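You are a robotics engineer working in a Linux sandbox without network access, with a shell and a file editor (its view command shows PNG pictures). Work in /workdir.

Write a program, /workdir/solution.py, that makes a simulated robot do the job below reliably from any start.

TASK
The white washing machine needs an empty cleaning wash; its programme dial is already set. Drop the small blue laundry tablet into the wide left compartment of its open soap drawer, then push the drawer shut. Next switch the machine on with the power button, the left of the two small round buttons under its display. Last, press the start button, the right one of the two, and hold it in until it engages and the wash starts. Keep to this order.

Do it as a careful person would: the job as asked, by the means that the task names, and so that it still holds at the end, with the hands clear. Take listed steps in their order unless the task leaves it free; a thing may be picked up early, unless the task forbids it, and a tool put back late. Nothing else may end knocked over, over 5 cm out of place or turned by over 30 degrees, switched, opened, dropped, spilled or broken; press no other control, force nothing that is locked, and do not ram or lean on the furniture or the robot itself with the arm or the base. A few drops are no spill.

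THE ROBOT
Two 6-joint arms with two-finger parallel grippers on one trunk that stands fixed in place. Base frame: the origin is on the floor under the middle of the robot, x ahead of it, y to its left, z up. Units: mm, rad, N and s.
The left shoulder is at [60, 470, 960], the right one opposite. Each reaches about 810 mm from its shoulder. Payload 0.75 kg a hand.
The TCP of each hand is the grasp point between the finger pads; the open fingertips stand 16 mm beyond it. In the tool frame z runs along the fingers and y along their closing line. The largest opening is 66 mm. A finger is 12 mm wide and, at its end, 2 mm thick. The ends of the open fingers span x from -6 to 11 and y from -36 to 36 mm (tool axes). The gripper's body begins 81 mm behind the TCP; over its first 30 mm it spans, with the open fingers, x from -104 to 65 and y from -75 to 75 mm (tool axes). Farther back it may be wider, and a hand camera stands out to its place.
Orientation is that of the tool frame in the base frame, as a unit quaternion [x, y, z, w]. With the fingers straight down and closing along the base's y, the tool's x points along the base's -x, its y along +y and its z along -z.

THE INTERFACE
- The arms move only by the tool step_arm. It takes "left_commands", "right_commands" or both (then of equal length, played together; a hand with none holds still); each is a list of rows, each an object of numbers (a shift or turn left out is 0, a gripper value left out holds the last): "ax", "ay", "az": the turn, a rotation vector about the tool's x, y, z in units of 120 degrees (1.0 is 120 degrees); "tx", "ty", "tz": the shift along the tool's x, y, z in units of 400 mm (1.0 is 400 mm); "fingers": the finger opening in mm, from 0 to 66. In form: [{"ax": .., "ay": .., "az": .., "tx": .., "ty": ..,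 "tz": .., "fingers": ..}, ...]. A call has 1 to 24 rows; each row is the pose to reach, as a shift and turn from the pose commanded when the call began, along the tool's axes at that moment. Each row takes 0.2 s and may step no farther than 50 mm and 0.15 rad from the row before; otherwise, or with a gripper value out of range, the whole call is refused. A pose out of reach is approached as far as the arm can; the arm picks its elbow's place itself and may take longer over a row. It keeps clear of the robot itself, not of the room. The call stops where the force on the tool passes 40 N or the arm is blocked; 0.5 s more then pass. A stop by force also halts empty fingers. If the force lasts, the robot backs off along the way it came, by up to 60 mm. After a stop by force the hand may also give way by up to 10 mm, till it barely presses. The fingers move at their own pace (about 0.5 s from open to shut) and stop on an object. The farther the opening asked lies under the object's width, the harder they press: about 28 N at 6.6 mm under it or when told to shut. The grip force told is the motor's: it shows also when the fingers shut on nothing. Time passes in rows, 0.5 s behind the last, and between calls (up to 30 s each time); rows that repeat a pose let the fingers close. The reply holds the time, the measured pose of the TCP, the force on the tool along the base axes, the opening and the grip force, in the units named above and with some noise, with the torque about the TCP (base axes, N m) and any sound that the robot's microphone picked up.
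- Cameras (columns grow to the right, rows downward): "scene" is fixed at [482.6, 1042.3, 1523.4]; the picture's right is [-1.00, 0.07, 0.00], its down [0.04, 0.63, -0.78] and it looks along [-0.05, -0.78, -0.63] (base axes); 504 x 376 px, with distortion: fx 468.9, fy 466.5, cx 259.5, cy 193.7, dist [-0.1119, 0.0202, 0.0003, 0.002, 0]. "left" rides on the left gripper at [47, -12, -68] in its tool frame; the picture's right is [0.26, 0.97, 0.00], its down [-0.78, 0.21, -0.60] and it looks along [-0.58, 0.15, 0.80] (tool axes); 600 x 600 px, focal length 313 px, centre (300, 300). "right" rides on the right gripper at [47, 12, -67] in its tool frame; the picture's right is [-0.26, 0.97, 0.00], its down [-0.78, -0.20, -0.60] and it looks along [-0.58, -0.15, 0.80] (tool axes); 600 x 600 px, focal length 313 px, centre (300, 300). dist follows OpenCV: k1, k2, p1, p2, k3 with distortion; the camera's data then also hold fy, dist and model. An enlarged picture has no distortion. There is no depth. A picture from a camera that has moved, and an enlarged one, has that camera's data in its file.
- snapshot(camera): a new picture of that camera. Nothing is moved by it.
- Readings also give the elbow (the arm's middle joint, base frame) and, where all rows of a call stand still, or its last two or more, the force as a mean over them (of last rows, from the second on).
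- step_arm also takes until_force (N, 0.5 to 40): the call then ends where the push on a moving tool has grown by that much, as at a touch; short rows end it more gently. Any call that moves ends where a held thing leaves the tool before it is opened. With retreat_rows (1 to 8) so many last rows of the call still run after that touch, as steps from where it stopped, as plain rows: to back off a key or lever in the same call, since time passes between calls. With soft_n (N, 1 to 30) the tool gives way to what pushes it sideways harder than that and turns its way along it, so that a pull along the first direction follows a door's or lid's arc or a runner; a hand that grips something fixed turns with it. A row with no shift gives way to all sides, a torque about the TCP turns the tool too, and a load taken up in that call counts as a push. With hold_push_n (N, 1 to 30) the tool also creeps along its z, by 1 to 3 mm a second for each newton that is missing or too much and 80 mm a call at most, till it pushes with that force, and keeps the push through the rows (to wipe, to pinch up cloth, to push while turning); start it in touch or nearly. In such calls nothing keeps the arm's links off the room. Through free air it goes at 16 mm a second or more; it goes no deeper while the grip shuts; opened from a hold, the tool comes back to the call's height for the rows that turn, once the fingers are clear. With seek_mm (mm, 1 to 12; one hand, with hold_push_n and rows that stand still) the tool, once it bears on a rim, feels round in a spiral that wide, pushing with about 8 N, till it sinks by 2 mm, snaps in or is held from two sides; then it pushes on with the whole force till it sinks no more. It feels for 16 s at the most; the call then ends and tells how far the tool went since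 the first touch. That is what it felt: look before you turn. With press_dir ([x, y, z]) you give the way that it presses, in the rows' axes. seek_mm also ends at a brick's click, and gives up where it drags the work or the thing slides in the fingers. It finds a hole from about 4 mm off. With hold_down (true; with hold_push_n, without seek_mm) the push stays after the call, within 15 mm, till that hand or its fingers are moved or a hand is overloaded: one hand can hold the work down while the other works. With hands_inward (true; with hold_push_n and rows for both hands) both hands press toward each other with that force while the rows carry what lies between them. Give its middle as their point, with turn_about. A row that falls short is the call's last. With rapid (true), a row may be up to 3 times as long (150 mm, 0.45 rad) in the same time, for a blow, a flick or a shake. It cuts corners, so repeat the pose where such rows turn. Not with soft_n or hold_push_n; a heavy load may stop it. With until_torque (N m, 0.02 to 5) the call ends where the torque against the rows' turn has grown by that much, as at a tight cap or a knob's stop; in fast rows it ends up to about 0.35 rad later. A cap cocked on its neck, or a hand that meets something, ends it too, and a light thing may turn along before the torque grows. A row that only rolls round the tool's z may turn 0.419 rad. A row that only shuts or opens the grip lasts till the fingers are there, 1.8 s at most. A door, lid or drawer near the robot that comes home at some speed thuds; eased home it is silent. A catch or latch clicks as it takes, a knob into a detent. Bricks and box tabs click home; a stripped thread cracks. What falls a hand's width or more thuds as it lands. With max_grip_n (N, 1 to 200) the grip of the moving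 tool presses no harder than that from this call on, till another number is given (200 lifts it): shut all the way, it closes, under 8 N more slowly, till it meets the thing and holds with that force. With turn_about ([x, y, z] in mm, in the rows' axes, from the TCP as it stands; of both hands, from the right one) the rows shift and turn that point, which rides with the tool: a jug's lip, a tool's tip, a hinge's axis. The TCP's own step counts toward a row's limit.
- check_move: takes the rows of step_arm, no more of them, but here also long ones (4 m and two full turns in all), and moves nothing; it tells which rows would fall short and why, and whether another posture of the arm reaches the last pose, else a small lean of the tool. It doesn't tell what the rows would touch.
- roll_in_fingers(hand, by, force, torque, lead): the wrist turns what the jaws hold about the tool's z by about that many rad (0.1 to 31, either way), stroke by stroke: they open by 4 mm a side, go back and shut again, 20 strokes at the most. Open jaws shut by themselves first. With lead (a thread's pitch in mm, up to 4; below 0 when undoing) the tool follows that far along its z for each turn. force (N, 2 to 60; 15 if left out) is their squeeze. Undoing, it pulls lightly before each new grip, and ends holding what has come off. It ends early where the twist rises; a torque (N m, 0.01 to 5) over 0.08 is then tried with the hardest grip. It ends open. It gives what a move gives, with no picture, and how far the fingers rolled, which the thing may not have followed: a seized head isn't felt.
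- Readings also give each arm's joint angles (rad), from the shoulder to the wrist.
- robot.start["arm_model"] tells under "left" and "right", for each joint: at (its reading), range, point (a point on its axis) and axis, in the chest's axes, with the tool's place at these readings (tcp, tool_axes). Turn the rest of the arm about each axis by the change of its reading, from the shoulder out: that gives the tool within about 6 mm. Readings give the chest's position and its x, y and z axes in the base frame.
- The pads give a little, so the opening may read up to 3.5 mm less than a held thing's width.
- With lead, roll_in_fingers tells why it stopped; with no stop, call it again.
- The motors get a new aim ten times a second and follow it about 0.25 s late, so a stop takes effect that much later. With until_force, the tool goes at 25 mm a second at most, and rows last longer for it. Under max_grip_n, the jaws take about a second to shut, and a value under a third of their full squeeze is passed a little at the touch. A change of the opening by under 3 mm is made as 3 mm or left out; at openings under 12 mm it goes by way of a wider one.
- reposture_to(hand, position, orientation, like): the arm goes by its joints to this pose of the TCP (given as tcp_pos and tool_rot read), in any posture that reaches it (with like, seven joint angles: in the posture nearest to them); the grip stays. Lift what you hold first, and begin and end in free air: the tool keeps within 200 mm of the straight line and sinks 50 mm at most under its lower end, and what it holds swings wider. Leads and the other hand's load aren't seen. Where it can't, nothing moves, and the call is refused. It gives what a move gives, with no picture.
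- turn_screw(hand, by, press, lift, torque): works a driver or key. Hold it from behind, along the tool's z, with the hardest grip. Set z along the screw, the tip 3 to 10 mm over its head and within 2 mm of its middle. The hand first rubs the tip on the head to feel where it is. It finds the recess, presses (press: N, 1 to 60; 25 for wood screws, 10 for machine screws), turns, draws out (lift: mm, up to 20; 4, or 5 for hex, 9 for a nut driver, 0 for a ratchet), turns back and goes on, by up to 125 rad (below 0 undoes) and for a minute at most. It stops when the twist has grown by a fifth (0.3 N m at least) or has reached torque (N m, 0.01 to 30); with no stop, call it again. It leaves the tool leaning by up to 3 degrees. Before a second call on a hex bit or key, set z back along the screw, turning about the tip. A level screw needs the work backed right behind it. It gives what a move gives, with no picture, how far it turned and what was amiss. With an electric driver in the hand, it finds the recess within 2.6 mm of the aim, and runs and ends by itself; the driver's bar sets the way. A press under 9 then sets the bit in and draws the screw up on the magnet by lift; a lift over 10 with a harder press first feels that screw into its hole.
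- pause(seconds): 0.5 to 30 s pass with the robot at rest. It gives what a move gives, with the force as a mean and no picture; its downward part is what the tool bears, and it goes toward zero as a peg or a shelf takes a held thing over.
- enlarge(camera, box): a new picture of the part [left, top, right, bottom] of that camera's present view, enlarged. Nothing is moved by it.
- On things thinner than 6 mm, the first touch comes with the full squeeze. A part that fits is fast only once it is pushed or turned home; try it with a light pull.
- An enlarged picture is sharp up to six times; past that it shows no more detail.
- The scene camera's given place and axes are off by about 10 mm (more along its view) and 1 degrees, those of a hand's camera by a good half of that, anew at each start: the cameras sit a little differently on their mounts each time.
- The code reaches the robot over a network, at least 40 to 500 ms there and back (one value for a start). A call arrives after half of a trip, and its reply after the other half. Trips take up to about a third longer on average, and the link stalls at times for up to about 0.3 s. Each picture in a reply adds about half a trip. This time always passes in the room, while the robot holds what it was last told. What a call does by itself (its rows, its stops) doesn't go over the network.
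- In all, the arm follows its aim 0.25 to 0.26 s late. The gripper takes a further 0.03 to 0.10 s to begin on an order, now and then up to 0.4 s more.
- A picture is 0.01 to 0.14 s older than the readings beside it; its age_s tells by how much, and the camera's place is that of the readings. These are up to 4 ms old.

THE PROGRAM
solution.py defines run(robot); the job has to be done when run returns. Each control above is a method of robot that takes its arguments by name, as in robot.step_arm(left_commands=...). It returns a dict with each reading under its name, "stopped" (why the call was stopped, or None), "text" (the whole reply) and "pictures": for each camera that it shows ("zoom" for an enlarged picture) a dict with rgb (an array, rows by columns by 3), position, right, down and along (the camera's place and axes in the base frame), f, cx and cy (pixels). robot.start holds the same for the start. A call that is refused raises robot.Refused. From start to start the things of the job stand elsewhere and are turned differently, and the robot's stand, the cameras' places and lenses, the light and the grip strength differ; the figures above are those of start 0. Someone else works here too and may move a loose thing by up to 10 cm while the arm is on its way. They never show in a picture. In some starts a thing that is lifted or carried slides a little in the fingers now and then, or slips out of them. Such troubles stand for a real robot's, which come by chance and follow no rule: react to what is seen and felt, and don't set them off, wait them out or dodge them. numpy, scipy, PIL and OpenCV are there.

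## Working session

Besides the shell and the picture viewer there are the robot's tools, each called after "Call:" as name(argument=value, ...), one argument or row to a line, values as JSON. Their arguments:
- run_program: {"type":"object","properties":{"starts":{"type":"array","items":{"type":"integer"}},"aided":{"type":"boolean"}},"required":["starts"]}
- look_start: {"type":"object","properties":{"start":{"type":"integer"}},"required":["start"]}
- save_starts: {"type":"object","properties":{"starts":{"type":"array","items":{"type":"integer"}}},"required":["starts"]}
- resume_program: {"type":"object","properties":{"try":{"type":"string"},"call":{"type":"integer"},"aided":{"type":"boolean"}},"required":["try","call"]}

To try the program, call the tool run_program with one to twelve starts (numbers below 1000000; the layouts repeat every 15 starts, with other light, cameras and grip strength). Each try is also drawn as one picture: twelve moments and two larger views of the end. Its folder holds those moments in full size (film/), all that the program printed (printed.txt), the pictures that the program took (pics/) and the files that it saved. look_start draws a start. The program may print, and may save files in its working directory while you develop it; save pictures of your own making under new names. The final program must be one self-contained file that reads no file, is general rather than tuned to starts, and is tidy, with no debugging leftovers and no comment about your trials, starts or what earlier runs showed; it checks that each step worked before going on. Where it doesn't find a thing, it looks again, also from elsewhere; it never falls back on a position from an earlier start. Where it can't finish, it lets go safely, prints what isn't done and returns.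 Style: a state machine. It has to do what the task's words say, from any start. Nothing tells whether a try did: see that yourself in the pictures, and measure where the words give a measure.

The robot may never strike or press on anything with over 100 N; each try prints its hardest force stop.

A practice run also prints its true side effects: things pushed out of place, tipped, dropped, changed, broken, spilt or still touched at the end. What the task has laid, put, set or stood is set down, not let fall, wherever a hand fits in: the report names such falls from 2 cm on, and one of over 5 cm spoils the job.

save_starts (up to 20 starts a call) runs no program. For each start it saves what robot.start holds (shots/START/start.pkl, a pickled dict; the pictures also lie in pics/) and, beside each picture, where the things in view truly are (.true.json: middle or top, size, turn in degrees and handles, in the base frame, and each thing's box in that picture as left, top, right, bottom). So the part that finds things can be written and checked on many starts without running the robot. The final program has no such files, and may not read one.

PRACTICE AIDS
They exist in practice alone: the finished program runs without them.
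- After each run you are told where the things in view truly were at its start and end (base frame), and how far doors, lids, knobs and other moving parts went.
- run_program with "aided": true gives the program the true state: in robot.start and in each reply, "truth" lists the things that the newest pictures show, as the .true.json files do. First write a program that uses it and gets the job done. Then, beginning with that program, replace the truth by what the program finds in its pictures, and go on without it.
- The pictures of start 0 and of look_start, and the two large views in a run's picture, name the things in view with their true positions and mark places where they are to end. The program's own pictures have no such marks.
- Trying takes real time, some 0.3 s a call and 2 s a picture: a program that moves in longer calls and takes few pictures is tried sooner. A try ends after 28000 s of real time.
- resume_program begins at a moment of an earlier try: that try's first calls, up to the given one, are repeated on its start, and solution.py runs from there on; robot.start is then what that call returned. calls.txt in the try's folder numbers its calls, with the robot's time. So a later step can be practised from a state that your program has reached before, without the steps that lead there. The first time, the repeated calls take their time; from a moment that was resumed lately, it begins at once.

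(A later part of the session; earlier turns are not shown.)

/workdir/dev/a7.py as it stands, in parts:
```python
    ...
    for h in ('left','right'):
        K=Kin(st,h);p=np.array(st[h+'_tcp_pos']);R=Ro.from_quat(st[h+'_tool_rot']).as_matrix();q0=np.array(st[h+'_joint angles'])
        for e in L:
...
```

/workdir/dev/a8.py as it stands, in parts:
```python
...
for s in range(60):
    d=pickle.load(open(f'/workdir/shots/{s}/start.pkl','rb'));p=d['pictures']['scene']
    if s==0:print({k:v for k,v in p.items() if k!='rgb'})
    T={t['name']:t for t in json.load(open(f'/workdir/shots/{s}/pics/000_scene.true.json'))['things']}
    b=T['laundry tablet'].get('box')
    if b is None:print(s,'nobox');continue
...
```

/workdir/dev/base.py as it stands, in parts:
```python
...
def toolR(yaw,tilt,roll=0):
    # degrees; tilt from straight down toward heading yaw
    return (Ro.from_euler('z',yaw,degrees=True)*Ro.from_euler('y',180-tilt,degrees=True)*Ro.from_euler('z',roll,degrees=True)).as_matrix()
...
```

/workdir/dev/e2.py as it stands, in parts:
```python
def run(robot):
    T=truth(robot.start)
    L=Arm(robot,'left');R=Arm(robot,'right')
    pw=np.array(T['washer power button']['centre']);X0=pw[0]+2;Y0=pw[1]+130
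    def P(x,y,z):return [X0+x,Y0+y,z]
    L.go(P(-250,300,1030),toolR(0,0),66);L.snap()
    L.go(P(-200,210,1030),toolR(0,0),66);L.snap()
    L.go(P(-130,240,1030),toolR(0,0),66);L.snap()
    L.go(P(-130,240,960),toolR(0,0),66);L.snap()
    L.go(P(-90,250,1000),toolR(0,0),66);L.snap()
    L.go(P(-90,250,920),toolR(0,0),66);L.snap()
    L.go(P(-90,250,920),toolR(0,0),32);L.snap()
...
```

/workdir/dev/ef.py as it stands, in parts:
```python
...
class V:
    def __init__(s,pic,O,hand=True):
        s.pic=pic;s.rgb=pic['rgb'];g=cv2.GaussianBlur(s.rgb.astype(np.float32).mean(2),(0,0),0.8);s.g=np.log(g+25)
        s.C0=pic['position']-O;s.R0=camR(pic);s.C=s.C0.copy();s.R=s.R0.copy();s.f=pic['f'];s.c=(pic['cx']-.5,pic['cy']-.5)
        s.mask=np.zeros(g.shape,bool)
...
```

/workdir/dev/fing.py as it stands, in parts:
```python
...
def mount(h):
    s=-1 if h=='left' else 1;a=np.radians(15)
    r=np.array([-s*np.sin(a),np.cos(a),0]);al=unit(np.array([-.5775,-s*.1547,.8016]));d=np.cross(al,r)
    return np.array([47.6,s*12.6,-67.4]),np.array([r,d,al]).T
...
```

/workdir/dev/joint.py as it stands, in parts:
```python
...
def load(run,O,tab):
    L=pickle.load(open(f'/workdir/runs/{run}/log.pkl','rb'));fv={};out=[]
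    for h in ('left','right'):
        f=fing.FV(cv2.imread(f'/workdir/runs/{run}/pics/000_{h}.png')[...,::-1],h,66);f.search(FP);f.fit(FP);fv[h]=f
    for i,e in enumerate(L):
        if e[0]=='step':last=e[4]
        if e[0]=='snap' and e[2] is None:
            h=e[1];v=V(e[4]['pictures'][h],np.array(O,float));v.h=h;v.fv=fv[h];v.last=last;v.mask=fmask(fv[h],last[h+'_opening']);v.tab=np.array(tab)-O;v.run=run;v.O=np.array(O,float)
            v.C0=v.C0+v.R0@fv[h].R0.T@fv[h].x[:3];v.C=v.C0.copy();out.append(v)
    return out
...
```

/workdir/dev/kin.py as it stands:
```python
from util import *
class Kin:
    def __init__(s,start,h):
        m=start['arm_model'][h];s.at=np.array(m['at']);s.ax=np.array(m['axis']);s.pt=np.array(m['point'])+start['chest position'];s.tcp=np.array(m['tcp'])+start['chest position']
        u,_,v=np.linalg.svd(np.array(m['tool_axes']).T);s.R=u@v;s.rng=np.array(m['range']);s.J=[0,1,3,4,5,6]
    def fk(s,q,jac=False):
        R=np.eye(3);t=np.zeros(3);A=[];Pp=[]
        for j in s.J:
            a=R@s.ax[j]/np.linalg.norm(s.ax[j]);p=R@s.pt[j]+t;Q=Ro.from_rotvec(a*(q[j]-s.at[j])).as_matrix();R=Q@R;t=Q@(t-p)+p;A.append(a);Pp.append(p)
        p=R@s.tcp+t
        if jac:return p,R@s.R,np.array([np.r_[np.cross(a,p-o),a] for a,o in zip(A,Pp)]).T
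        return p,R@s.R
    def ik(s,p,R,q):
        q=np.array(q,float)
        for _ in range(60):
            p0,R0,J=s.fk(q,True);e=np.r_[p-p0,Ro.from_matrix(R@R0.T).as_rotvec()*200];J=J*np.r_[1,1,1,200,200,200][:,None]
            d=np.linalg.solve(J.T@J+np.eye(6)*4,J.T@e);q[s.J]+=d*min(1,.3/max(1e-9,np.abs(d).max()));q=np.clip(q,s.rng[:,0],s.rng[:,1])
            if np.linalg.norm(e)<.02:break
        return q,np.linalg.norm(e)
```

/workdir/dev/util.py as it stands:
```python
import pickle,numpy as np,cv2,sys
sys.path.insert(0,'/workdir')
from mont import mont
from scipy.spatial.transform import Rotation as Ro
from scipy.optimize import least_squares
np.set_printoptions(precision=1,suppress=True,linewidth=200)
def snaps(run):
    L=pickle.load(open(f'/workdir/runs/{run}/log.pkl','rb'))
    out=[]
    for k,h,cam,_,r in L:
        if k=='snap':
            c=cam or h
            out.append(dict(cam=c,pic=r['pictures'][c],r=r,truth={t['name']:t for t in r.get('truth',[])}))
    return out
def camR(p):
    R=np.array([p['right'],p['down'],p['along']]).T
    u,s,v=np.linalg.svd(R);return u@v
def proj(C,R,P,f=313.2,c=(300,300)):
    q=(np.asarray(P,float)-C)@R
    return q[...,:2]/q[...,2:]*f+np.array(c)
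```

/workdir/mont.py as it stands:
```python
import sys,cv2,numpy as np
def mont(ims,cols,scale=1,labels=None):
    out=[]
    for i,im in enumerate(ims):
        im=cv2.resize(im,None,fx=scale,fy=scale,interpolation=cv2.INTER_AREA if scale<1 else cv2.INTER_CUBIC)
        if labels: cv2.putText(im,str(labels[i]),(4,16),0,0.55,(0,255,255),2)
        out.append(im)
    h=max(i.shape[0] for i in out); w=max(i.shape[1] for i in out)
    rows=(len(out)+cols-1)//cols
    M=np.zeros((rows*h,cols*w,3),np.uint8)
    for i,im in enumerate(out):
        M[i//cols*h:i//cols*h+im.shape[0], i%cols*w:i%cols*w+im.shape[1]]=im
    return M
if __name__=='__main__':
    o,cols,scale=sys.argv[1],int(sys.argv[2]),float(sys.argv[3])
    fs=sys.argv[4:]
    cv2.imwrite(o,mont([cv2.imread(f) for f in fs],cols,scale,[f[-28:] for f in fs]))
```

View /workdir/tmp/m.png

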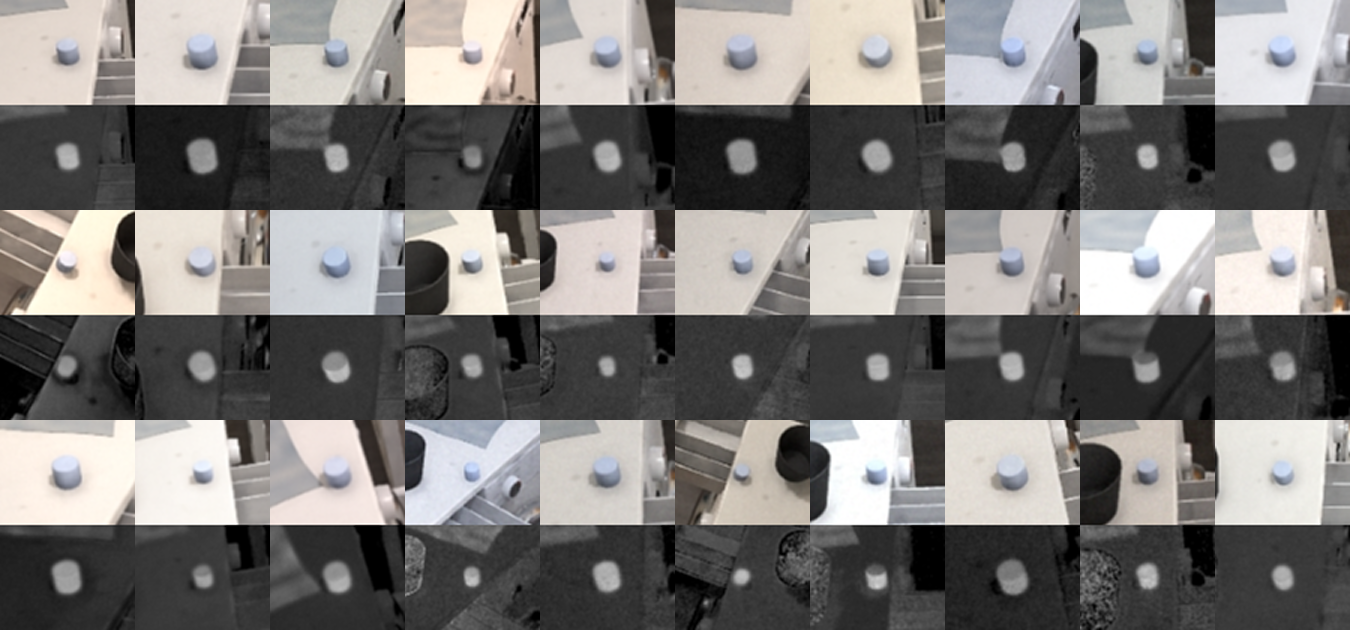

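```bash
cd /workdir/dev; cat > a9.py <<'E'
from kin import *
from base import toolR
np.set_printoptions(precision=2,suppress=True,linewidth=200)
st=pickle.load(open('/workdir/shots/0/start.pkl','rb'))
K=Kin(st,'left');q0=np.array([.5,.5,0,1.3,0,1,.5])
print('push')
for X0,Y0 in ((586,-25),(586,75),(636,75),(636,-25)):
  for tilt,yaw in ((35,0),):
    q=q0
    for x,z in ((-260,900),(-230,805),(-190,805),(-100,805),(-10,805)):
      q,e=K.ik(np.array([X0+x,Y0+185,z],float),toolR(yaw,tilt),q);print(X0,Y0,x,tilt,q[K.J],round(e,1))
print('pick')
for P in ([626,22,865],[679,210,865],[608,140,865],[700,20,865]):
  az=np.degrees(np.arctan2(P[1]-470,P[0]-60));d=np.hypot(P[1]-470,P[0]-60)
  for tilt in (30,40,50):
    R=toolR(az,tilt);print(P,round(d),tilt,end=' ')
    for b in (0,120):
      q,e=K.ik(np.array(P,float)-R[:,2]*b,R,q0);print(q[[1,3,5]],round(e,1),end=' ')
    print()
K=Kin(st,'right');print('buttons')
for P in ([570,-285,760],[620,-80,760],[570,-80,760],[620,-180,760]):
  az=np.degrees(np.arctan2(P[1]+470,P[0]-60))
  for tilt in (65,75):
    R=toolR(az,tilt);print(P,round(az),tilt,end=' ')
    for b in (0,70,160):
      q,e=K.ik(np.array(P,float)-[b,0,0],R,np.array([.5,.9,0,1.7,0,-.8,0]));print(q[K.J],round(e,1),end=' ')
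    print()
E
python3 a9.py
```

```text
push
586 -25 -260 35 [ 1.12  0.16  2.06 -0.8   0.8   1.66] 0.0
586 -25 -230 35 [ 1.04  0.43  2.07 -1.08  0.59  1.95] 0.0
586 -25 -190 35 [ 0.95  0.47  1.98 -1.05  0.57  1.83] 0.0
586 -25 -100 35 [ 0.78  0.61  1.71 -0.89  0.54  1.5 ] 0.0
586 -25 -10 35 [ 0.66  0.79  1.35 -0.66  0.6   1.14] 0.0
586 75 -260 35 [ 0.95 -0.08  2.38 -0.88  0.65  1.61] 0.0
586 75 -230 35 [ 0.86  0.27  2.38 -1.45  0.45  2.19] 0.0
586 75 -190 35 [ 0.76  0.32  2.28 -1.41  0.41  2.05] 0.0
586 75 -100 35 [ 0.59  0.46  2.   -1.14  0.36  1.62] 0.0
586 75 -10 35 [ 0.48  0.64  1.65 -0.75  0.4   1.11] 0.0
636 75 -260 35 [ 0.81  0.01  2.27 -0.85  0.58  1.47] 0.0
636 75 -230 35 [ 0.74  0.33  2.25 -1.39  0.4   2.01] 0.0
636 75 -190 35 [ 0.66  0.4   2.13 -1.29  0.37  1.83] 0.0
636 75 -100 35 [ 0.53  0.56  1.81 -0.92  0.37  1.33] 0.0
636 75 -10 35 [ 0.44  0.76  1.41 -0.56  0.47  0.87] 0.0
636 -25 -260 35 [ 0.99  0.23  1.96 -0.78  0.75  1.53] 0.0
636 -25 -230 35 [ 0.93  0.49  1.95 -1.04  0.56  1.8 ] 0.0
636 -25 -190 35 [ 0.85  0.54  1.84 -0.98  0.55  1.65] 0.0
636 -25 -100 35 [ 0.71  0.7   1.53 -0.77  0.57  1.3 ] 0.0
636 -25 -10 35 [ 0.6   0.92  1.08 -0.53  0.69  0.94] 0.0
pick
[626, 22, 865] 722 30 [1.22 0.1  1.22] 44.0 [0.84 0.64 1.14] 0.0 
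[626, 22, 865] 722 40 [1.1  0.55 0.79] 0.0 [0.62 1.15 0.67] 0.0 
[626, 22, 865] 722 50 [0.97 0.89 0.41] 0.0 [0.52 1.46 0.29] 0.0 
[679, 210, 865] 671 30 [0.93 0.82 0.87] 0.0 [0.58 1.11 0.93] 0.0 
[679, 210, 865] 671 40 [0.83 1.09 0.53] 0.0 [0.44 1.46 0.55] 0.0 
[679, 210, 865] 671 50 [0.78 1.28 0.22] 0.0 [0.37 1.71 0.19] 0.0 
[608, 140, 865] 640 30 [0.79 1.1  0.74] 0.0 [0.46 1.32 0.84] 0.0 
[608, 140, 865] 640 40 [0.71 1.31 0.42] 0.0 [0.34 1.62 0.49] 0.0 
[608, 140, 865] 640 50 [0.68 1.46 0.13] 0.0 [0.28 1.85 0.13] 0.0 
[700, 20, 865] 782 30 [1.22 0.1  1.2 ] 91.8 [1.14 0.1  1.38] 45.4 
[700, 20, 865] 782 40 [1.22 0.1  1.  ] 86.7 [0.94 0.55 0.95] 0.0 
[700, 20, 865] 782 50 [1.22 0.13 0.78] 86.9 [0.74 1.07 0.46] 0.0 
buttons
[570, -285, 760] 20 65 [ 0.35  0.8   1.98 -0.   -0.78 -0.  ] 0.0 [ 0.43  0.74  2.23  0.09 -0.97 -0.02] 0.0 [ 0.6   0.73  2.5   0.24 -1.22  0.02] 0.0 
[570, -285, 760] 20 75 [ 0.35  0.89  1.98 -0.   -1.04 -0.  ] 0.0 [ 0.43  0.86  2.22  0.09 -1.25 -0.01] 0.0 [ 0.62  0.88  2.47  0.26 -1.51  0.05] 0.0 
[620, -80, 760] 35 65 [ 0.61  1.05  1.31 -0.   -0.35 -0.  ] 0.0 [ 0.7   0.93  1.61  0.16 -0.54 -0.1 ] 0.0 [ 0.85  0.83  1.9   0.33 -0.74 -0.14] 0.0 
[620, -80, 760] 35 75 [ 0.61  1.11  1.33 -0.   -0.6  -0.  ] 0.0 [ 0.7   1.    1.62  0.13 -0.79 -0.07] 0.0 [ 0.86  0.91  1.9   0.29 -0.99 -0.09] 0.0 
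[570, -80, 760] 37 65 [ 0.65  0.96  1.53 -0.   -0.48 -0.  ] 0.0 [ 0.76  0.86  1.79  0.16 -0.65 -0.08] 0.0 [ 0.94  0.79  2.04  0.35 -0.83 -0.12] 0.0 
[570, -80, 760] 37 75 [ 0.65  1.03  1.55 -0.   -0.74 -0.  ] 0.0 [ 0.76  0.94  1.79  0.13 -0.91 -0.05] 0.0 [ 0.95  0.88  2.03  0.32 -1.09 -0.07] 0.0 
[620, -180, 760] 27 65 [ 0.48  0.94  1.59 -0.   -0.52 -0.  ] 0.0 [ 0.56  0.84  1.87  0.12 -0.7  -0.05] 0.0 [ 0.71  0.76  2.16  0.27 -0.92 -0.07] 0.0 
[620, -180, 760] 27 75 [ 0.48  1.01  1.6  -0.   -0.78 -0.  ] 0.0 [ 0.56  0.92  1.87  0.1  -0.96 -0.04] 0.0 [ 0.72  0.86  2.15  0.25 -1.19 -0.03] 0.0 
```

```bash
mkdir -p /workdir/src; cd /workdir/src; cat > a_vision.py <<'E'
"""Start an empty cleaning wash: tablet into the soap drawer, drawer shut, power on, start held in.

All work is planned in the washer's frame: x runs into the machine from its front, y to the left
from the programme dial, z up from the floor. An edge model of the washer is fitted to the pictures;
each fit tells where the hand truly is and so corrects the arm's readings.
"""
from collections import namedtuple
from itertools import product

import cv2
import numpy as np
from scipy.ndimage import map_coordinates
from scipy.spatial.transform import Rotation

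# ------------------------------------------------------------------ the things, in mm

# A box: two corners, the radius of its edges and the faces whose edges do not show.
Box = namedtuple("Box", "low high radius joined weight slides")
TOP_Z = 850.0
LID = Box((0, -303, 832), (550, 293.5, TOP_Z), 2.0, ("z-",), 1.0, False)
BODY = Box((3, -303, 25), (550, 293, 832), 0.0, ("z+", "z-", "x+"), 1.0, False)
PANEL = Box((-0.5, 79.5, 732.7), (19, 290.3, 826), 4.7, (), 1.5, True)
HANDLE = Box((-26, 125.3, 745), (-0.5, 244.7, 768.5), 0.0, ("x+",), 2.0, True)
TRAY = Box((19, 96, 738), (183, 267, 812), 0.0, ("x-", "x+", "z-", "z+"), 0.0, True)
BOXES = (LID, BODY, PANEL, HANDLE, TRAY)
TRAY_RIMS = ((97.5, 816.6), (138.2, 814.8), (181.8, 814.8), (265.5, 816.6))  # y and z; 3 mm thick
WIDE_Y, TRAY_FLOOR_Z = (184.0, 264.0), 741.0
DRAWER_Y, DRAWER_OPEN = 185.0, 180.0
DISPLAY = np.array([(-1.5, -279, 780.9), (-1.5, -130.6, 780.9), (-1.5, -130.6, 811.8), (-1.5, -279, 811.8)])
STRIP = np.array([(1.5, -298, 724), (1.5, 78, 724)])
POWER, START = np.array([-4.0, -155.0, 760.0]), np.array([-4.0, -260.0, 760.0])
BUTTON_RADIUS = 7.8
TABLET_RADIUS, TABLET_HEIGHT = 16.0, 30.0

# One finger in the tool's frame, y counted outward from its pad: the edges that the hand's camera
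# sees (from, to, outward, samples) and the corners of its hull.
FINGER_EDGES = (((-2.8, 0.2, 14.7), (-21.5, 5.2, -38.9), (-1, -0.2, 0), 24),
                ((-0.7, 0, 16.5), (6.2, 0, 16.5), (0, 0, 1), 8),
                ((8.1, 2.9, 14.6), (14.2, 14.5, -13.4), (1, 0.2, 0), 24))
FINGER_HULL = np.array([(-2.5, 0, 17), (8, 0, 17), (8, 2, 17), (-2.5, 2, 17), (-29, 6, -58), (-29, 25, -58),
                        (-22, 6, -69), (-22, 25, -69), (15, 18, -20), (18, 24, -38), (29, 5, -57),
                        (29, 25, -57), (20, 6, -69), (20, 25, -69)], float)

X, Y, Z = np.eye(3)


# ------------------------------------------------------------------ geometry

def unit(v):
    return v / np.linalg.norm(v, axis=-1, keepdims=True)


def turn(rotation_vector):
    return Rotation.from_rotvec(rotation_vector).as_matrix()


def turn_of(matrix):
    return Rotation.from_matrix(matrix).as_rotvec()


def tool_axes(heading, tilt):
    """Axes of a tool that leans from straight down by tilt toward heading (degrees)."""
    return turn(Z * np.radians(heading)) @ turn(Y * np.radians(180 - tilt))


class Pose(namedtuple("Pose", "place axes")):
    def __matmul__(self, other):
        return Pose(self.at(other.place), self.axes @ other.axes)

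    def at(self, points):
        return np.asarray(points, float) @ self.axes.T + self.place

    def inverse(self):
        return Pose(-self.place @ self.axes, self.axes.T)

    def nudged(self, change):
        return Pose(self.place + change[:3], turn(np.radians(change[3:6])) @ self.axes)

    def change_from(self, other):
        return np.r_[self.place - other.place, np.degrees(turn_of(self.axes @ other.axes.T))]


def camera_pose(picture):
    u, _, v = np.linalg.svd(np.array([picture["right"], picture["down"], picture["along"]], float).T)
    return Pose(np.array(picture["position"], float), u @ v)


# ------------------------------------------------------------------ pictures and edges

Edges = namedtuple("Edges", "points along outward weight contrast slides")


def sample(image, pixels):
    return map_coordinates(image, [pixels[..., 1], pixels[..., 0]], order=1, mode="nearest")


class View:
    """A picture without distortion, its camera's pose, and the pixels that the hand itself hides."""

    def __init__(self, picture, pose):
        self.pose, self.focal = pose, picture["f"]
        self.centre = np.array([picture["cx"], picture["cy"]]) - 0.5
        self.rgb = np.ascontiguousarray(picture["rgb"])
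        if np.any(picture.get("dist", 0)):
            wanted = np.array([[self.focal, 0, self.centre[0]], [0, self.focal, self.centre[1]], [0, 0, 1]])
            given = wanted.copy()
            given[1, 1] = picture.get("fy", self.focal)
            self.rgb = cv2.undistort(self.rgb, given, np.array(picture["dist"], float), None, wanted)
        self.grey = cv2.GaussianBlur(self.rgb.astype(np.float32).mean(2), (0, 0), 0.8)
        self.shade = np.log(self.grey + 25)
        self.blind = np.zeros(self.grey.shape, bool)

    def project(self, points, pose=None):
        pose = pose or self.pose
        local = (points - pose.place) @ pose.axes
        return local[..., :2] / np.maximum(local[..., 2:], 3) * self.focal + self.centre

    def shows(self, points, margin=6):
        """Which of these points lie inside the picture and clear of the hand."""
        pixels = self.project(points)
        limit = np.array(self.grey.shape[::-1]) - 1
        inside = ((pixels >= margin) & (pixels <= limit - margin)).all(-1)
        index = np.clip(pixels, 0, limit).round().astype(int)
        ahead = (points - self.pose.place) @ self.pose.axes[:, 2] > 20
        return inside & ahead & ~self.blind[index[..., 1], index[..., 0]]

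    def hide(self, points, pose=None):
        """Mark the hull of these points as hidden."""
        hull = cv2.convexHull(self.project(points, pose).astype(np.int32))
        mask = cv2.fillConvexPoly(np.zeros(self.blind.shape, np.uint8), hull, 1)
        self.blind |= cv2.dilate(mask, np.ones((11, 11), np.uint8)) > 0

    def trace(self, edges, pose=None):
        """Pixels of the edges, with their directions and their normals toward the darker side."""
        pixels = self.project(edges.points, pose)
        along = unit(self.project(edges.points + edges.along, pose) - pixels)
        normal = np.stack([-along[..., 1], along[..., 0]], -1)
        outward = self.project(edges.points + edges.outward, pose) - pixels
        return pixels, along, normal * np.sign((outward * normal).sum(-1, keepdims=True))

    def gradient(self, blur):
        rows, columns = np.gradient(cv2.GaussianBlur(self.shade, (0, 0), blur))
        return np.stack([columns, rows], -1) * ~self.blind[..., None]

    def match(self, edges, reach):
        """For each edge point the step in brightness next to it: its pixel, normal and offset (or nan)."""
        pixels, along, normal = self.trace(edges)
        steps = np.arange(-reach - 1.5, reach + 1.6, 0.5)
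        line = pixels[:, None] + normal[:, None] * steps[:, None]
        profile = sum(sample(self.shade, line + side * along[:, None]) for side in (-2, 0, 2)) / 3
        fall = (profile[:, :-4] - profile[:, 4:]) / 2
        before, here, after = fall[:, :-2], fall[:, 1:-1], fall[:, 2:]
        steps = steps[3:-3]
        peak = (here >= before) & (here > after) & (here > edges.contrast[:, None])
        merit = peak * np.sqrt(np.abs(here)) * np.exp(-(steps / reach) ** 2)
        best = np.arange(len(pixels)), merit.argmax(1)
        bend = np.minimum(before[best] - 2 * here[best] + after[best], -1e-9)
        offset = steps[best[1]] + np.clip((before[best] - after[best]) / bend, -1, 1) / 4
        return pixels + normal * offset[:, None], normal, np.where(peak[best], offset, np.nan)


def box_outline(box, shift, eye):
    """The edges that bound a box as seen from eye: start, end and outward direction."""
    low, high = np.add(box.low, box.radius) + shift, np.subtract(box.high, box.radius) + shift
    for axis, sides in product(range(3), product((-1, 1), repeat=2)):
        across = (axis + 1) % 3, (axis + 2) % 3
        if any("xyz"[a] + "-+"[side > 0] in box.joined for a, side in zip(across, sides)):
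            continue
        start, outward = low.copy(), np.zeros(3)
        for a, side in zip(across, sides):
            start[a], outward[a] = (high if side > 0 else low)[a], side
        facing = [(eye[a] - start[a]) * outward[a] > box.radius for a in across]
        if facing[0] != facing[1]:
            end = start.copy()
            end[axis] = high[axis]
            normal = unit(np.cross(start - eye, end - start))
            normal *= np.sign(normal @ outward)
            yield start + normal * box.radius, end + normal * box.radius, normal


def washer_lines(eye, slide):
    """The washer's edges as seen from eye: start, end, darker side, weight, least contrast, on the drawer."""
    for box in BOXES:
        if slide > 30 or box is not PANEL:
            for line in box_outline(box, -X * slide * box.slides, eye):
                yield *line, box.weight, 0.012, box.slides
    if eye[2] > TOP_Z and slide > 60:
        for (y, z), side in product(TRAY_RIMS, (-1, 1)):
            yield (32 - slide, y + 1.5 * side, z), (-8, y + 1.5 * side, z), Y * side, 0.5, 0.012, False
    if eye[0] < -20:
        for i, (start, end) in enumerate(zip(DISPLAY, np.roll(DISPLAY, -1, 0))):
            yield start, end, unit(DISPLAY.mean(0) - (start + end) / 2), 8 if i % 2 else 2, 0.15, False
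        yield *STRIP, Z, 1, 0.012, False
        for button, angle in product((POWER, START), np.arange(12) * np.pi / 6):
            if np.linalg.norm(eye - button) < 260:
                outward, along = turn(X * angle)[:, 1:].T
                middle = button + outward * BUTTON_RADIUS
                yield middle - along, middle + along, outward, 2, 0.012, False


def occluded(points, eye, slide):
    rays = points - eye + 1e-9
    hidden = np.zeros(len(points), bool)
    for box in BOXES:
        shift, inset = -X * slide * box.slides - eye, 1 + 0.35 * box.radius
        near, far = (box.low + shift + inset) / rays, (box.high + shift - inset) / rays
        enter, leave = np.minimum(near, far).max(1), np.maximum(near, far).min(1)
        hidden |= (0 < enter) & (enter < leave) & (enter < 1 - 4 / np.linalg.norm(rays, axis=1))
    return hidden


def washer_edges(view, slide, spacing=5, whole=False):
    """Points on the washer's edges, about spacing pixels apart: those that the view shows, or all."""
    eye, rows = view.pose.place, []
    for start, end, outward, *traits in washer_lines(eye, slide):
        start, end = np.array(start, float), np.array(end, float)
        distance = max(80, np.linalg.norm((start + end) / 2 - eye))
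        count = max(1, int(np.linalg.norm(end - start) / distance * view.focal / spacing))
        points = start + np.outer((np.arange(count) + 0.5) / count, end - start)
        rows.append(np.c_[points, np.tile(np.r_[unit(end - start), outward, traits], (count, 1))])
    rows = np.vstack(rows)
    keep = ~occluded(rows[:, :3], eye, slide) & (rows[:, 9] > 0)
    rows = rows[keep if whole else keep & view.shows(rows[:, :3])]
    return Edges(rows[:, :3], rows[:, 3:6], rows[:, 6:9], *rows[:, 9:].T)


def settle(view, edges, reach, prior, spread, slid=0.0):
    """Move the camera, and slide the drawer, till the edges lie on the steps next to them.

    spread holds how far the pose (mm, degrees) and the slide may be off; returns the change of the slide."""
    targets, normals, offsets = view.match(edges, reach)
    weights = np.r_[edges.weight * np.isfinite(offsets), np.ones(7)]
    scale = np.repeat(spread, (3, 3, 1))

    def misfit(change):
        points = edges.points - np.outer(edges.slides, X) * (change[6] - slid)
        return np.r_[((view.project(points, prior.nudged(change)) - targets) * normals).sum(1), change / scale]

    change = np.r_[view.pose.change_from(prior), slid]
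    for _ in range(5):
        errors = misfit(change)
        slopes = np.array([misfit(change + step) - errors for step in np.eye(7) * 0.01]) / 0.01
        trust = weights / (1 + np.r_[errors[:-7] / max(0.8, reach / 3), np.zeros(7)] ** 2)
        change -= np.linalg.solve(slopes * trust @ slopes.T, slopes * trust @ errors)
    view.pose = prior.nudged(change)
    return change[6]


def agreement(view, edges):
    """The weight of the edge points that the picture bears out."""
    return edges.weight[np.abs(view.match(edges, 3)[2]) < 1.5].sum()


def likely_poses(view, slide, window):
    """The camera poses near the given one under which the washer's edges meet the picture's best."""
    edges = washer_edges(view, slide, 9, whole=True)
    edges = Edges(*(column[view.shows(edges.points, -window) | view.shows(edges.points)] for column in edges))
    gradient = np.pad(view.gradient(2.5), ((1, 1), (1, 1), (0, 0)))
    limit = np.array(gradient.shape[1::-1]) - 1
    shifts = np.array(list(product(range(-window, window + 1, 2), repeat=2)))
    full = np.maximum(edges.contrast, 0.03)
    found = []
    for roll, advance in product(np.linspace(-1, 1, 7) * window / 8, np.linspace(-1, 1, 3) * window / 2.4):
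        pose = view.pose @ Pose(Z * advance, turn(Z * np.radians(roll)))
        pixels, _, normals = view.trace(edges, pose)
        index = np.clip(pixels.round().astype(int) + shifts[:, None] + 1, 0, limit)
        falls = -(gradient[index[..., 1], index[..., 0]] * normals).sum(-1)
        scores = np.clip(falls / full, -0.3, 1) @ edges.weight
        right, down = shifts[scores.argmax()] * 0.9 / view.focal
        found.append((scores.max(), pose @ Pose(np.zeros(3), turn([down, -right, 0]))))
    return [pose for _, pose in sorted(found, key=lambda item: -item[0])[:4]]


Fit = namedtuple("Fit", "support share slide pose")


def register(view, slide, window, spread):
    """Fit the washer to the view and set the view's pose; None, with the pose as it was, if it does not fit."""
    prior, fits = view.pose, []
    for view.pose in likely_poses(view, slide, window) + [prior]:
        slid = 0.0
        for reach in (10, 6, 4, 3):
            slid = settle(view, washer_edges(view, slide + slid), reach, prior, spread, slid)
        edges = washer_edges(view, slide + slid)
        support = agreement(view, edges)
        if np.all(np.abs(view.pose.change_from(prior)) < 3 * np.repeat(spread[:2], 3)):
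            fits.append(Fit(support, support / max(edges.weight.sum(), 1), slide + slid, view.pose))
    best = max(fits, key=lambda fit: fit.support, default=None)
    good = best is not None and best.support > 60 and best.share > 0.5
    view.pose = best.pose if good else prior
    return best if good else None


def locate_washer(picture, camera, window):
    """Search the floor before the robot for the washer; returns its pose, the fitted view and the fit."""
    view = View(picture, camera)
    gradient = np.pad(view.gradient(2.5), ((1, 1), (1, 1), (0, 0)))
    limit = np.array(gradient.shape[1::-1]) - 1
    candidates = []
    for yaw, left in product(np.radians(np.arange(-24, 25, 4)), range(-400, 400, 200)):
        middle = Pose(np.array([640.0, left + 100, 0]), turn(Z * yaw))
        view.pose = middle.inverse() @ camera
        edges = washer_edges(view, DRAWER_OPEN, 12, whole=True)
        weights = edges.weight * np.where(edges.points[:, 0] < -5, 2, 1) * (edges.points[:, 2] > 700)
        shifts = np.array(list(product(range(-200, 201, 8), range(-104, 105, 8), [0])), float)
        normals = view.trace(edges)[2]
        index = np.clip(view.project(edges.points + shifts[:, None]).round() + 1, 0, limit).astype(int)
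        falls = -(gradient[index[..., 1], index[..., 0]] * normals).sum(-1)
        scores = np.clip(falls / np.maximum(edges.contrast, 0.03), -0.3, 1) @ weights
        candidates.append((scores.max(), middle @ Pose(shifts[scores.argmax()], np.eye(3))))
    results = []
    for _, washer in sorted(candidates, key=lambda item: -item[0])[:4]:
        view.pose = washer.inverse() @ camera
        fit = register(view, DRAWER_OPEN, window, (20, 3, 15))
        if fit:
            results.append((fit, washer))
    if not results:
        return None
    fit, washer = max(results, key=lambda item: item[0].support)
    view.pose = fit.pose
    ahead = (camera @ fit.pose.inverse()).axes[:, 0]
    axes = turn(Z * np.arctan2(ahead[1], ahead[0]))
    mouth = np.array([0, DRAWER_Y, TOP_Z])
    return Pose(washer.at(mouth) - axes @ mouth, axes), view, fit


def calibrate_camera(picture, mount, opening):
    """Where the hand's camera sits in the tool's frame, from the fingers' edges, and how well they fit."""
    rows = []
    for (start, end, outward, count), side in product(FINGER_EDGES, (-1, 1)):
        mirror = np.array([1, side, 1])
        points = (np.linspace(start, end, count) + Y * opening / 2) * mirror
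        rows.append(np.c_[points, np.tile(np.r_[unit(points[-1] - points[0]), -mirror * outward], (count, 1))])
    rows = np.vstack(rows)
    ones = np.ones(len(rows))
    edges = Edges(rows[:, :3], rows[:, 3:6], rows[:, 6:], ones, ones * 0.015, ones * 0)
    view = View(picture, mount)
    linear, view.shade = view.grey / 100, np.minimum(view.shade, np.log(110))
    shifts = np.array(list(product(np.arange(-21, 21.1, 1.5), repeat=3)))
    index = np.clip(view.project(edges.points - shifts[:, None]).round(), 0, len(linear) - 1).astype(int)
    falls = -(view.gradient(3)[index[..., 1], index[..., 0]] * view.trace(edges)[2]).sum(-1)
    view.pose = Pose(mount.place + shifts[np.clip(falls, -0.02, 0.04).sum(1).argmax()], mount.axes)
    view.shade = linear
    for reach in (10, 6, 4, 3):
        settle(view, edges, reach, mount, (6, 0.3, 1))
    return view.pose, agreement(view, edges) / len(rows)


# ------------------------------------------------------------------ the tablet

def blueness(view):
    """How much bluer each pixel is than the white of the washer."""
    rgb = cv2.GaussianBlur(view.rgb.astype(np.float32), (0, 0), 1.0)
    top = np.array(list(product(range(-150, 300, 10), range(-280, 280, 10), [TOP_Z])))
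    top = top[(top[:, 0] > 5) | (top[:, 1] > 100)]
    pixels = view.project(top[view.shows(top)])
    red, blue = sample(rgb[..., 0], pixels), sample(rgb[..., 2], pixels)
    bright = red >= np.median(red) if len(red) else []
    balance = np.median(blue[bright] / (red[bright] + 1)) if len(red) else 1.0
    return (rgb[..., 2] - balance * rgb[..., 0]) / (rgb.max(2) + 30)


def find_tablet(view, xs, ys, height):
    """The middle of the tablet-sized blue spot that stands out most within these ranges, or None."""
    blue = blueness(view)
    places = np.array(list(product(np.arange(*xs, 4.0), np.arange(*ys, 4.0), [height])))
    places = places[view.shows(places)]
    if not len(places):
        return None
    ring = np.array([turn(Z * angle)[:, 0] for angle in np.arange(16) * np.pi / 8])
    pixels = view.project(places)[:, None]
    radii = view.focal * TABLET_RADIUS / ((places - view.pose.place) @ view.pose.axes[:, 2])
    circle = ring[:, :2] * radii[:, None, None]
    inside = sum(sample(blue, pixels + circle * scale).mean(1) for scale in (0.2, 0.5, 0.75)) / 3
    around = sample(blue, pixels + circle * 1.75)
    scores = inside - np.maximum((around.mean(1) + np.percentile(around, 80, axis=1)) / 2, 0)
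    if scores.max() < 0.05:
        return None
    place, level = places[scores.argmax()], inside[scores.argmax()]
    rims = np.vstack([ring * (TABLET_RADIUS - 0.7) + Z * side * (TABLET_HEIGHT / 2 - 0.7) for side in (-1, 1)])
    middle = view.project(place)
    corners = view.project(place + rims) - middle
    outline = corners[(corners @ ring[:, :2].T).argmax(0)]
    outline = np.vstack([outline, (outline + np.roll(outline, 1, 0)) / 2])
    places = place + np.array(list(product(range(-14, 15), range(-14, 15), [0])))
    pixels = view.project(places)[:, None]
    blue = np.clip(blue, 0, 0.8 * level)
    scores = sum((sample(blue, pixels + outline * (1 - band)) - sample(blue, pixels + outline * (1 + band))).mean(1)
                 for band in (0.1, 0.2, 0.35))
    return places[scores.argmax()]
E
cat > /workdir/dev/t1.py <<'E'
import sys,pickle,json,time
sys.path.insert(0,'/workdir/src');sys.path.insert(0,'/workdir')
from a_vision import *
np.set_printoptions(precision=1,suppress=True,linewidth=200)
for s in range(int(sys.argv[1]),int(sys.argv[2])):
    d=pickle.load(open(f'/workdir/shots/{s}/start.pkl','rb'));p=d['pictures']['scene']
    T={t['name']:t for t in json.load(open(f'/workdir/shots/{s}/pics/000_scene.true.json'))['things']}
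    O=np.array(T['washer power button']['centre'])-[-2,-155,760]
    t0=time.time();r=locate_washer(p,camera_pose(p),8)
    if r is None:print(s,'NONE');continue
    W,v,fit=r;tb=find_tablet(v,(0,330),(-290,285),865)
    cal=[]
    for h in ('left','right'):
        tool=Pose(np.array(d[h+'_tcp_pos']),Rotation.from_quat(d[h+'_tool_rot']).as_matrix());m=tool.inverse()@camera_pose(d['pictures'][h]);c,q=calibrate_camera(d['pictures'][h],m,d[h+'_opening']);cal+=[c.change_from(m)[:3],round(q,2)]
    print(s,W.at([0,185,0])-O-[0,185,0],np.degrees(turn_of(W.axes))[2].round(1),round(fit.support),round(fit.share,2),round(fit.slide),None if tb is None else tb+O-T['laundry tablet']['centre'],*cal,round(time.time()-t0,1),flush=True)
E
cd /workdir/dev; export OMP_NUM_THREADS=1; (python3 t1.py 0 30 > ../tmp/o1.txt & python3 t1.py 30 60 > ../tmp/o2.txt; wait); cat ../tmp/o1.txt ../tmp/o2.txt
```

```text
0 [4. 9. 0.] -0.5 212 0.69 176 [-2.  0.  0.] [ 3.1 -6.  -6.5] 0.94 [ 13.   -1.2 -10.6] 1.0 2.9
1 [ 12. -21.  -0.] 0.5 270 0.76 181 [-5. -1.  0.] [-1.5 -3.7 -2.2] 0.94 [-2.3  2.9  2.3] 0.96 3.0
2 [14. -5.  0.] 0.8 262 0.82 178 [-2. -1.  0.] [-4.6 -1.9 -6.3] 0.89 [-7.3 -1.1  6.7] 0.96 3.1
3 [-20.2  26.4   0. ] -0.9 222 0.78 181 [ 0. -7.  0.] [ 0.8  0.2 -0.6] 0.92 [-8.  -3.6  3.5] 0.93 2.7
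4 [-11.3  -5.8   0. ] 0.3 217 0.67 178 [-2. -1.  0.] [ 5.8 -3.5 -6.2] 0.94 [ 7.  -1.1 -5.3] 0.99 2.6
5 [-0.8 23.2  0. ] 0.2 268 0.82 179 [ 266. -394.    0.] [ 1.8 -6.4 -6.4] 0.93 [  5.    1.3 -12.6] 0.97 2.9
6 [-9.2 40.8  0. ] 1.6 212 0.67 167 [11. -2.  0.] [ 3.3 -1.1 -3.6] 0.88 [-3.9 -1.2  4.4] 1.0 2.8
7 [-2.9 15.3  0. ] 1.2 286 0.86 179 [ 294. -300.    0.] [ 4.8 -0.6 -0.5] 0.93 [-9.5  3.9  1.7] 0.85 2.8
8 [ 1.9 26.1  0. ] 2.4 190 0.73 155 [22. -4.  0.] [-6.2  1.3 -4.6] 0.84 [ 1.3 -1.3 -0. ] 0.98 2.5
9 [8.7 1.7 0. ] 0.6 278 0.78 177 [-5.  2.  0.] [ 0.3  1.8 12. ] 0.95 [ 1.7  2.5 -7.1] 0.99 3.0
10 [-18.  -3.   0.] -1.1 192 0.92 180 [-2.  4.  0.] [0.8 0.3 7.2] 0.95 [-2.9 -2.2  3.6] 0.94 2.6
11 [-10. -21.   0.] 0.3 216 0.66 178 [-2.  1.  0.] [-3.7  2.2  7.7] 0.87 [-1.4 -3.6 -4.8] 0.96 3.0
12 [4. 3. 0.] 0.2 228 0.71 178 [-3.  1.  0.] [ 10.6  -6.3 -12.8] 0.96 [-3.8 -1.9 11.6] 0.8 2.9
13 [  6. -21.   0.] 2.7 168 0.77 165 [14. -8.  0.] [-1.3  1.3  3.9] 0.87 [ 1.9  3.1 -2.4] 0.99 2.5
14 [ 6. 19.  0.] 1.7 184 0.78 166 [10. -1.  0.] [10.5 -2.7 -9.1] 0.96 [-11.2  -4.3   4.1] 0.87 2.5
15 [-1.3 -6.3  0. ] -0.3 238 0.8 180 [ 0. -3.  0.] [ 1.5  1.8 -3.1] 0.9 [-2.4  2.3  4.9] 0.93 2.6
16 [  5.8 -20.7   0. ] 3.5 196 0.75 155 [29. -8.  0.] [ 7.6  2.8 -6.6] 0.88 [ 5.8  2.5 -7. ] 1.0 2.6
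17 [-2.3  7.4  0. ] -0.4 278 0.8 179 [-4.  0.  0.] [ 1.1 -5.2 -4.8] 0.92 [-0.9  1.1  1.5] 0.98 2.8
18 [16.4 18.6  0. ] 0.7 287 0.88 179 [ 305. -337.    0.] [-0.9  3.7 -2.2] 0.91 [-5.1 -2.   3.7] 0.98 2.9
19 [ 4. 11.  0.] 0.5 201 0.66 178 [-3.  1.  0.] [-0.3 -2.1 -4.1] 0.96 [-15.2  -6.9  12.3] 0.77 2.7
20 [ 14. -21.   0.] 0.8 290 0.85 179 [-3. -2.  0.] [ 2.9 -7.6 -1.4] 0.94 [ 3.3 -3.7  0.6] 0.96 3.1
21 [-10.  21.   0.] 2.7 151 0.72 160 [ 14. -10.   0.] [-8.7  3.   7. ] 0.95 [-0.4 -0.9 -0.2] 1.0 2.5
22 [-26.  -5.   0.] -1.0 230 0.96 177 [-1.  1.  0.] [0.9 4.2 1.6] 0.95 [ 3.3  1.6 -0.5] 0.95 2.9
23 [12.1 -5.3  0. ] 0.5 217 0.83 180 [ 266. -389.    0.] [-5.5  2.7 12.8] 0.79 [ 3.1 -0.5 -8.8] 0.98 2.5
24 [-12.  -7.   0.] 0.1 212 0.71 165 [13. -2.  0.] [ 3.4 -2.7  5.5] 0.97 [  5.5   1.5 -10.3] 0.99 2.6
25 [-16.6 -14.8   0. ] -4.7 118 0.67 181 [16.  6.  0.] [-3.2  4.2  5.6] 0.97 [-0.2  2.7  0.5] 0.98 2.0
26 [-10.   3.   0.] 1.4 196 0.74 159 [18.  0.  0.] [-5.  -4.3 -2.9] 0.86 [-1.2  3.1 -1.9] 0.98 2.0
27 [ -4. -21.   0.] -0.5 188 0.93 178 [-1. -1.  0.] [-4.2 -0.6 -1.9] 0.79 [ 1.9 -0.7  3.4] 0.99 2.1
28 [-10. -13.   0.] -0.3 207 0.76 171 [ 4. -3.  0.] [ 2.   2.7 -0.2] 0.89 [-0.3  2.7 -6.6] 0.97 1.8
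29 [-18. -21.  -0.] 0.9 207 0.71 163 [13. -1.  0.] [-4.2  0.6 -0.9] 0.93 [-0.6 -1.9  2.8] 0.96 2.0
30 [ 4. -7.  0.] 0.4 283 0.76 180 [-5. -1.  0.] [ 8.7 -7.6  2.3] 0.9 [0.4 4.4 2.8] 0.99 3.0
31 [  1.7 -28.6   0. ] 0.1 238 0.8 179 [-2. -3.  0.] [-11.6   1.1  10.9] 0.92 [ 1.   0.4 -1.1] 0.97 3.0
32 [-17.4  16.3   0. ] -1.1 296 0.82 178 [-5.  2.  0.] [-7.9  2.3 21.6] 0.85 [ 1.7  1.9 -3.9] 0.97 3.1
33 [-5.5 17.5  0. ] 0.5 268 0.81 179 [-2. -1.  0.] [-0.6  2.3  1. ] 0.9 [ 6.5  6.  -1.5] 0.99 2.7
34 [ 12. -21.   0.] 0.0 249 0.72 180 [-3.  1.  0.] [-5.  -1.1  4.9] 0.9 [ 1.3 -2.   1.1] 0.97 2.7
35 [-17.7  -1.7   0. ] 0.1 224 0.71 165 [12. -2.  0.] [-1.2  3.5 -1.2] 0.91 [2.3 0.4 4.6] 0.98 2.8
36 [-6.1 25.5  0. ] 0.5 230 0.79 178 [ 295. -457.    0.] [ 1.2 -0.4  2.8] 0.93 [ 2.2 -3.1  5.4] 0.97 2.6
37 [-10.  11.   0.] -0.4 286 0.78 179 [-4.  2.  0.] [-0.9 -2.3 -0. ] 0.88 [-1.2  4.7 -6.1] 0.87 2.8
38 [-10. -27.   0.] 0.7 198 0.76 161 [13. -2.  0.] [ 3.1 -0.2 -2.3] 0.92 [  0.2   1.2 -10.4] 0.91 2.4
39 [-10.4 -21.7   0. ] 0.2 170 0.72 156 [21. -2.  0.] [-1.8  4.3  1.1] 0.89 [ 1.3 -1.   0.3] 0.98 3.0
40 [ -0.7 -17.   -0. ] -3.2 156 0.57 158 [15. -2.  0.] [-0.2  2.3 -0.9] 0.96 [-0.1 -4.1 -1. ] 0.96 2.7
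41 [5.7 7.9 0. ] 1.9 207 0.67 166 [13. -3.  0.] [ 6.6 -2.5 -9.9] 0.91 [0.1 1.4 1.4] 0.99 3.0
42 [  4. -21.   0.] -0.2 288 0.79 176 [ 290. -424.    0.] [ 1.8 -5.3  6.7] 0.95 [-6.5  5.2 -2. ] 0.87 3.0
43 [-17.7  -1.7   0. ] 2.6 176 0.81 164 [13. -5.  0.] [-7.   1.5  9.3] 0.94 [-3.9 -3.6  4.2] 0.97 2.5
44 [-3.1 -8.8  0. ] -0.6 171 0.78 179 [-2. -3.  0.] [10.9  0.7 -6.9] 0.97 [-3.5 -4.6  6.2] 0.95 2.7
45 [-4. -7.  0.] 0.5 260 0.82 180 [ 289. -439.    0.] [ 7.  -2.9 -3.9] 0.94 [ 5.9  2.3 -5.6] 1.0 2.7
46 [ 4.7 -4.7  0. ] 1.0 175 0.74 176 [ 1. -1.  0.] [-7.9  0.8  8.4] 0.88 [  4.3   2.3 -14. ] 1.0 2.4
47 [-10.  43.   0.] 0.4 150 0.59 179 [ 2. -3.  0.] [-2.6 -4.5 -2.9] 0.84 [-1.5 -1.4  0.4] 0.96 2.4
48 [-3.8 -6.4  0. ] 0.9 178 0.79 165 [10.  0.  0.] [-0.4  0.7  4.9] 0.92 [-1.6 -1.3  4. ] 0.97 2.3
49 [ -4. -13.   0.] 0.8 220 0.69 176 [2. 0. 0.] [-3.   4.7  4.9] 0.93 [-9.1 -3.6  6.7] 0.92 3.1
50 [6. 3. 0.] -0.5 208 0.96 179 [-2.  1.  0.] [1.3 1.1 0.9] 0.93 [ 3.3 -2.5 -2.9] 0.98 2.8
51 [14.  5.  0.] 0.9 234 0.78 179 [ 295. -455.    0.] [-4.3  5.3  0.2] 0.96 [-6.9 -4.6  4.4] 0.98 2.6
52 [13.1 16.5  0. ] 0.8 208 0.68 179 [-2.  0.  0.] [ 0.6 -1.   4.2] 0.96 [ 3.5 -4.7 -6.8] 0.91 2.7
53 [ -9. -14.   0.] -0.6 166 0.69 179 [-1. -1.  0.] [-0.7  1.2  0.2] 0.93 [-1.1  1.9  2.4] 1.0 2.4
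54 [  4. -15.   0.] -1.2 221 0.89 178 [-2. -1.  0.] [ 4.5 -4.9 -4.5] 0.96 [-0.3  0.4  0.3] 0.97 2.8
55 [ -2. -11.   0.] -0.3 216 0.77 177 [ 0. -3.  0.] [-5.1 -2.7  7.6] 0.96 [ 4.6  7.9 -1.2] 0.99 2.3
56 [6. 3. 0.] 0.1 153 0.6 182 [-3.  2.  0.] [ 5.1  3.  -6.3] 0.89 [-5.6  0.9 -5. ] 0.86 2.0
57 [-12.   3.   0.] -0.6 216 0.96 179 [-2. -1.  0.] [-3.7  4.7  7.3] 0.96 [-0.5  8.   6.9] 0.98 2.1
58 [ 14. -21.   0.] 0.2 211 0.68 166 [12. -1.  0.] [-1.3  2.3 -2.2] 0.87 [ 0.5 -6.3 -0.6] 0.97 2.0
59 [ 6. -5. -0.] 0.1 256 0.7 179 [-4.  1.  0.] [ 3.1 -6.1 -8.5] 0.92 [ 8.   4.8 -4.2] 0.98 2.2
```

```bash
cd /workdir/dev; cat > t2.py <<'E'
import sys,pickle,json,time
sys.path.insert(0,'/workdir/src');sys.path.insert(0,'/workdir')
from a_vision import *
from mont import mont
ims=[]
for s in map(int,sys.argv[1:]):
    d=pickle.load(open(f'/workdir/shots/{s}/start.pkl','rb'));p=d['pictures']['scene']
    W,v,fit=locate_washer(p,camera_pose(p),8);tb=find_tablet(v,(0,330),(-290,285),865)
    im=v.rgb[...,::-1].copy();e=washer_edges(v,fit.slide);o=v.match(e,3)[2]
    for u,k in zip(v.project(e.points),o):cv2.circle(im,tuple(np.round(u).astype(int)),1,(0,220,0) if abs(k)<1.5 else (0,0,255),-1)
    cv2.circle(im,tuple(np.round(v.project(tb)).astype(int)),12,(255,0,255),1);ims.append(im)
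cv2.imwrite('/workdir/tmp/m.png',mont(ims,3,1,sys.argv[1:]))
E
python3 t2.py 5 7 36 8 16 25
```

```text
(no output)
```

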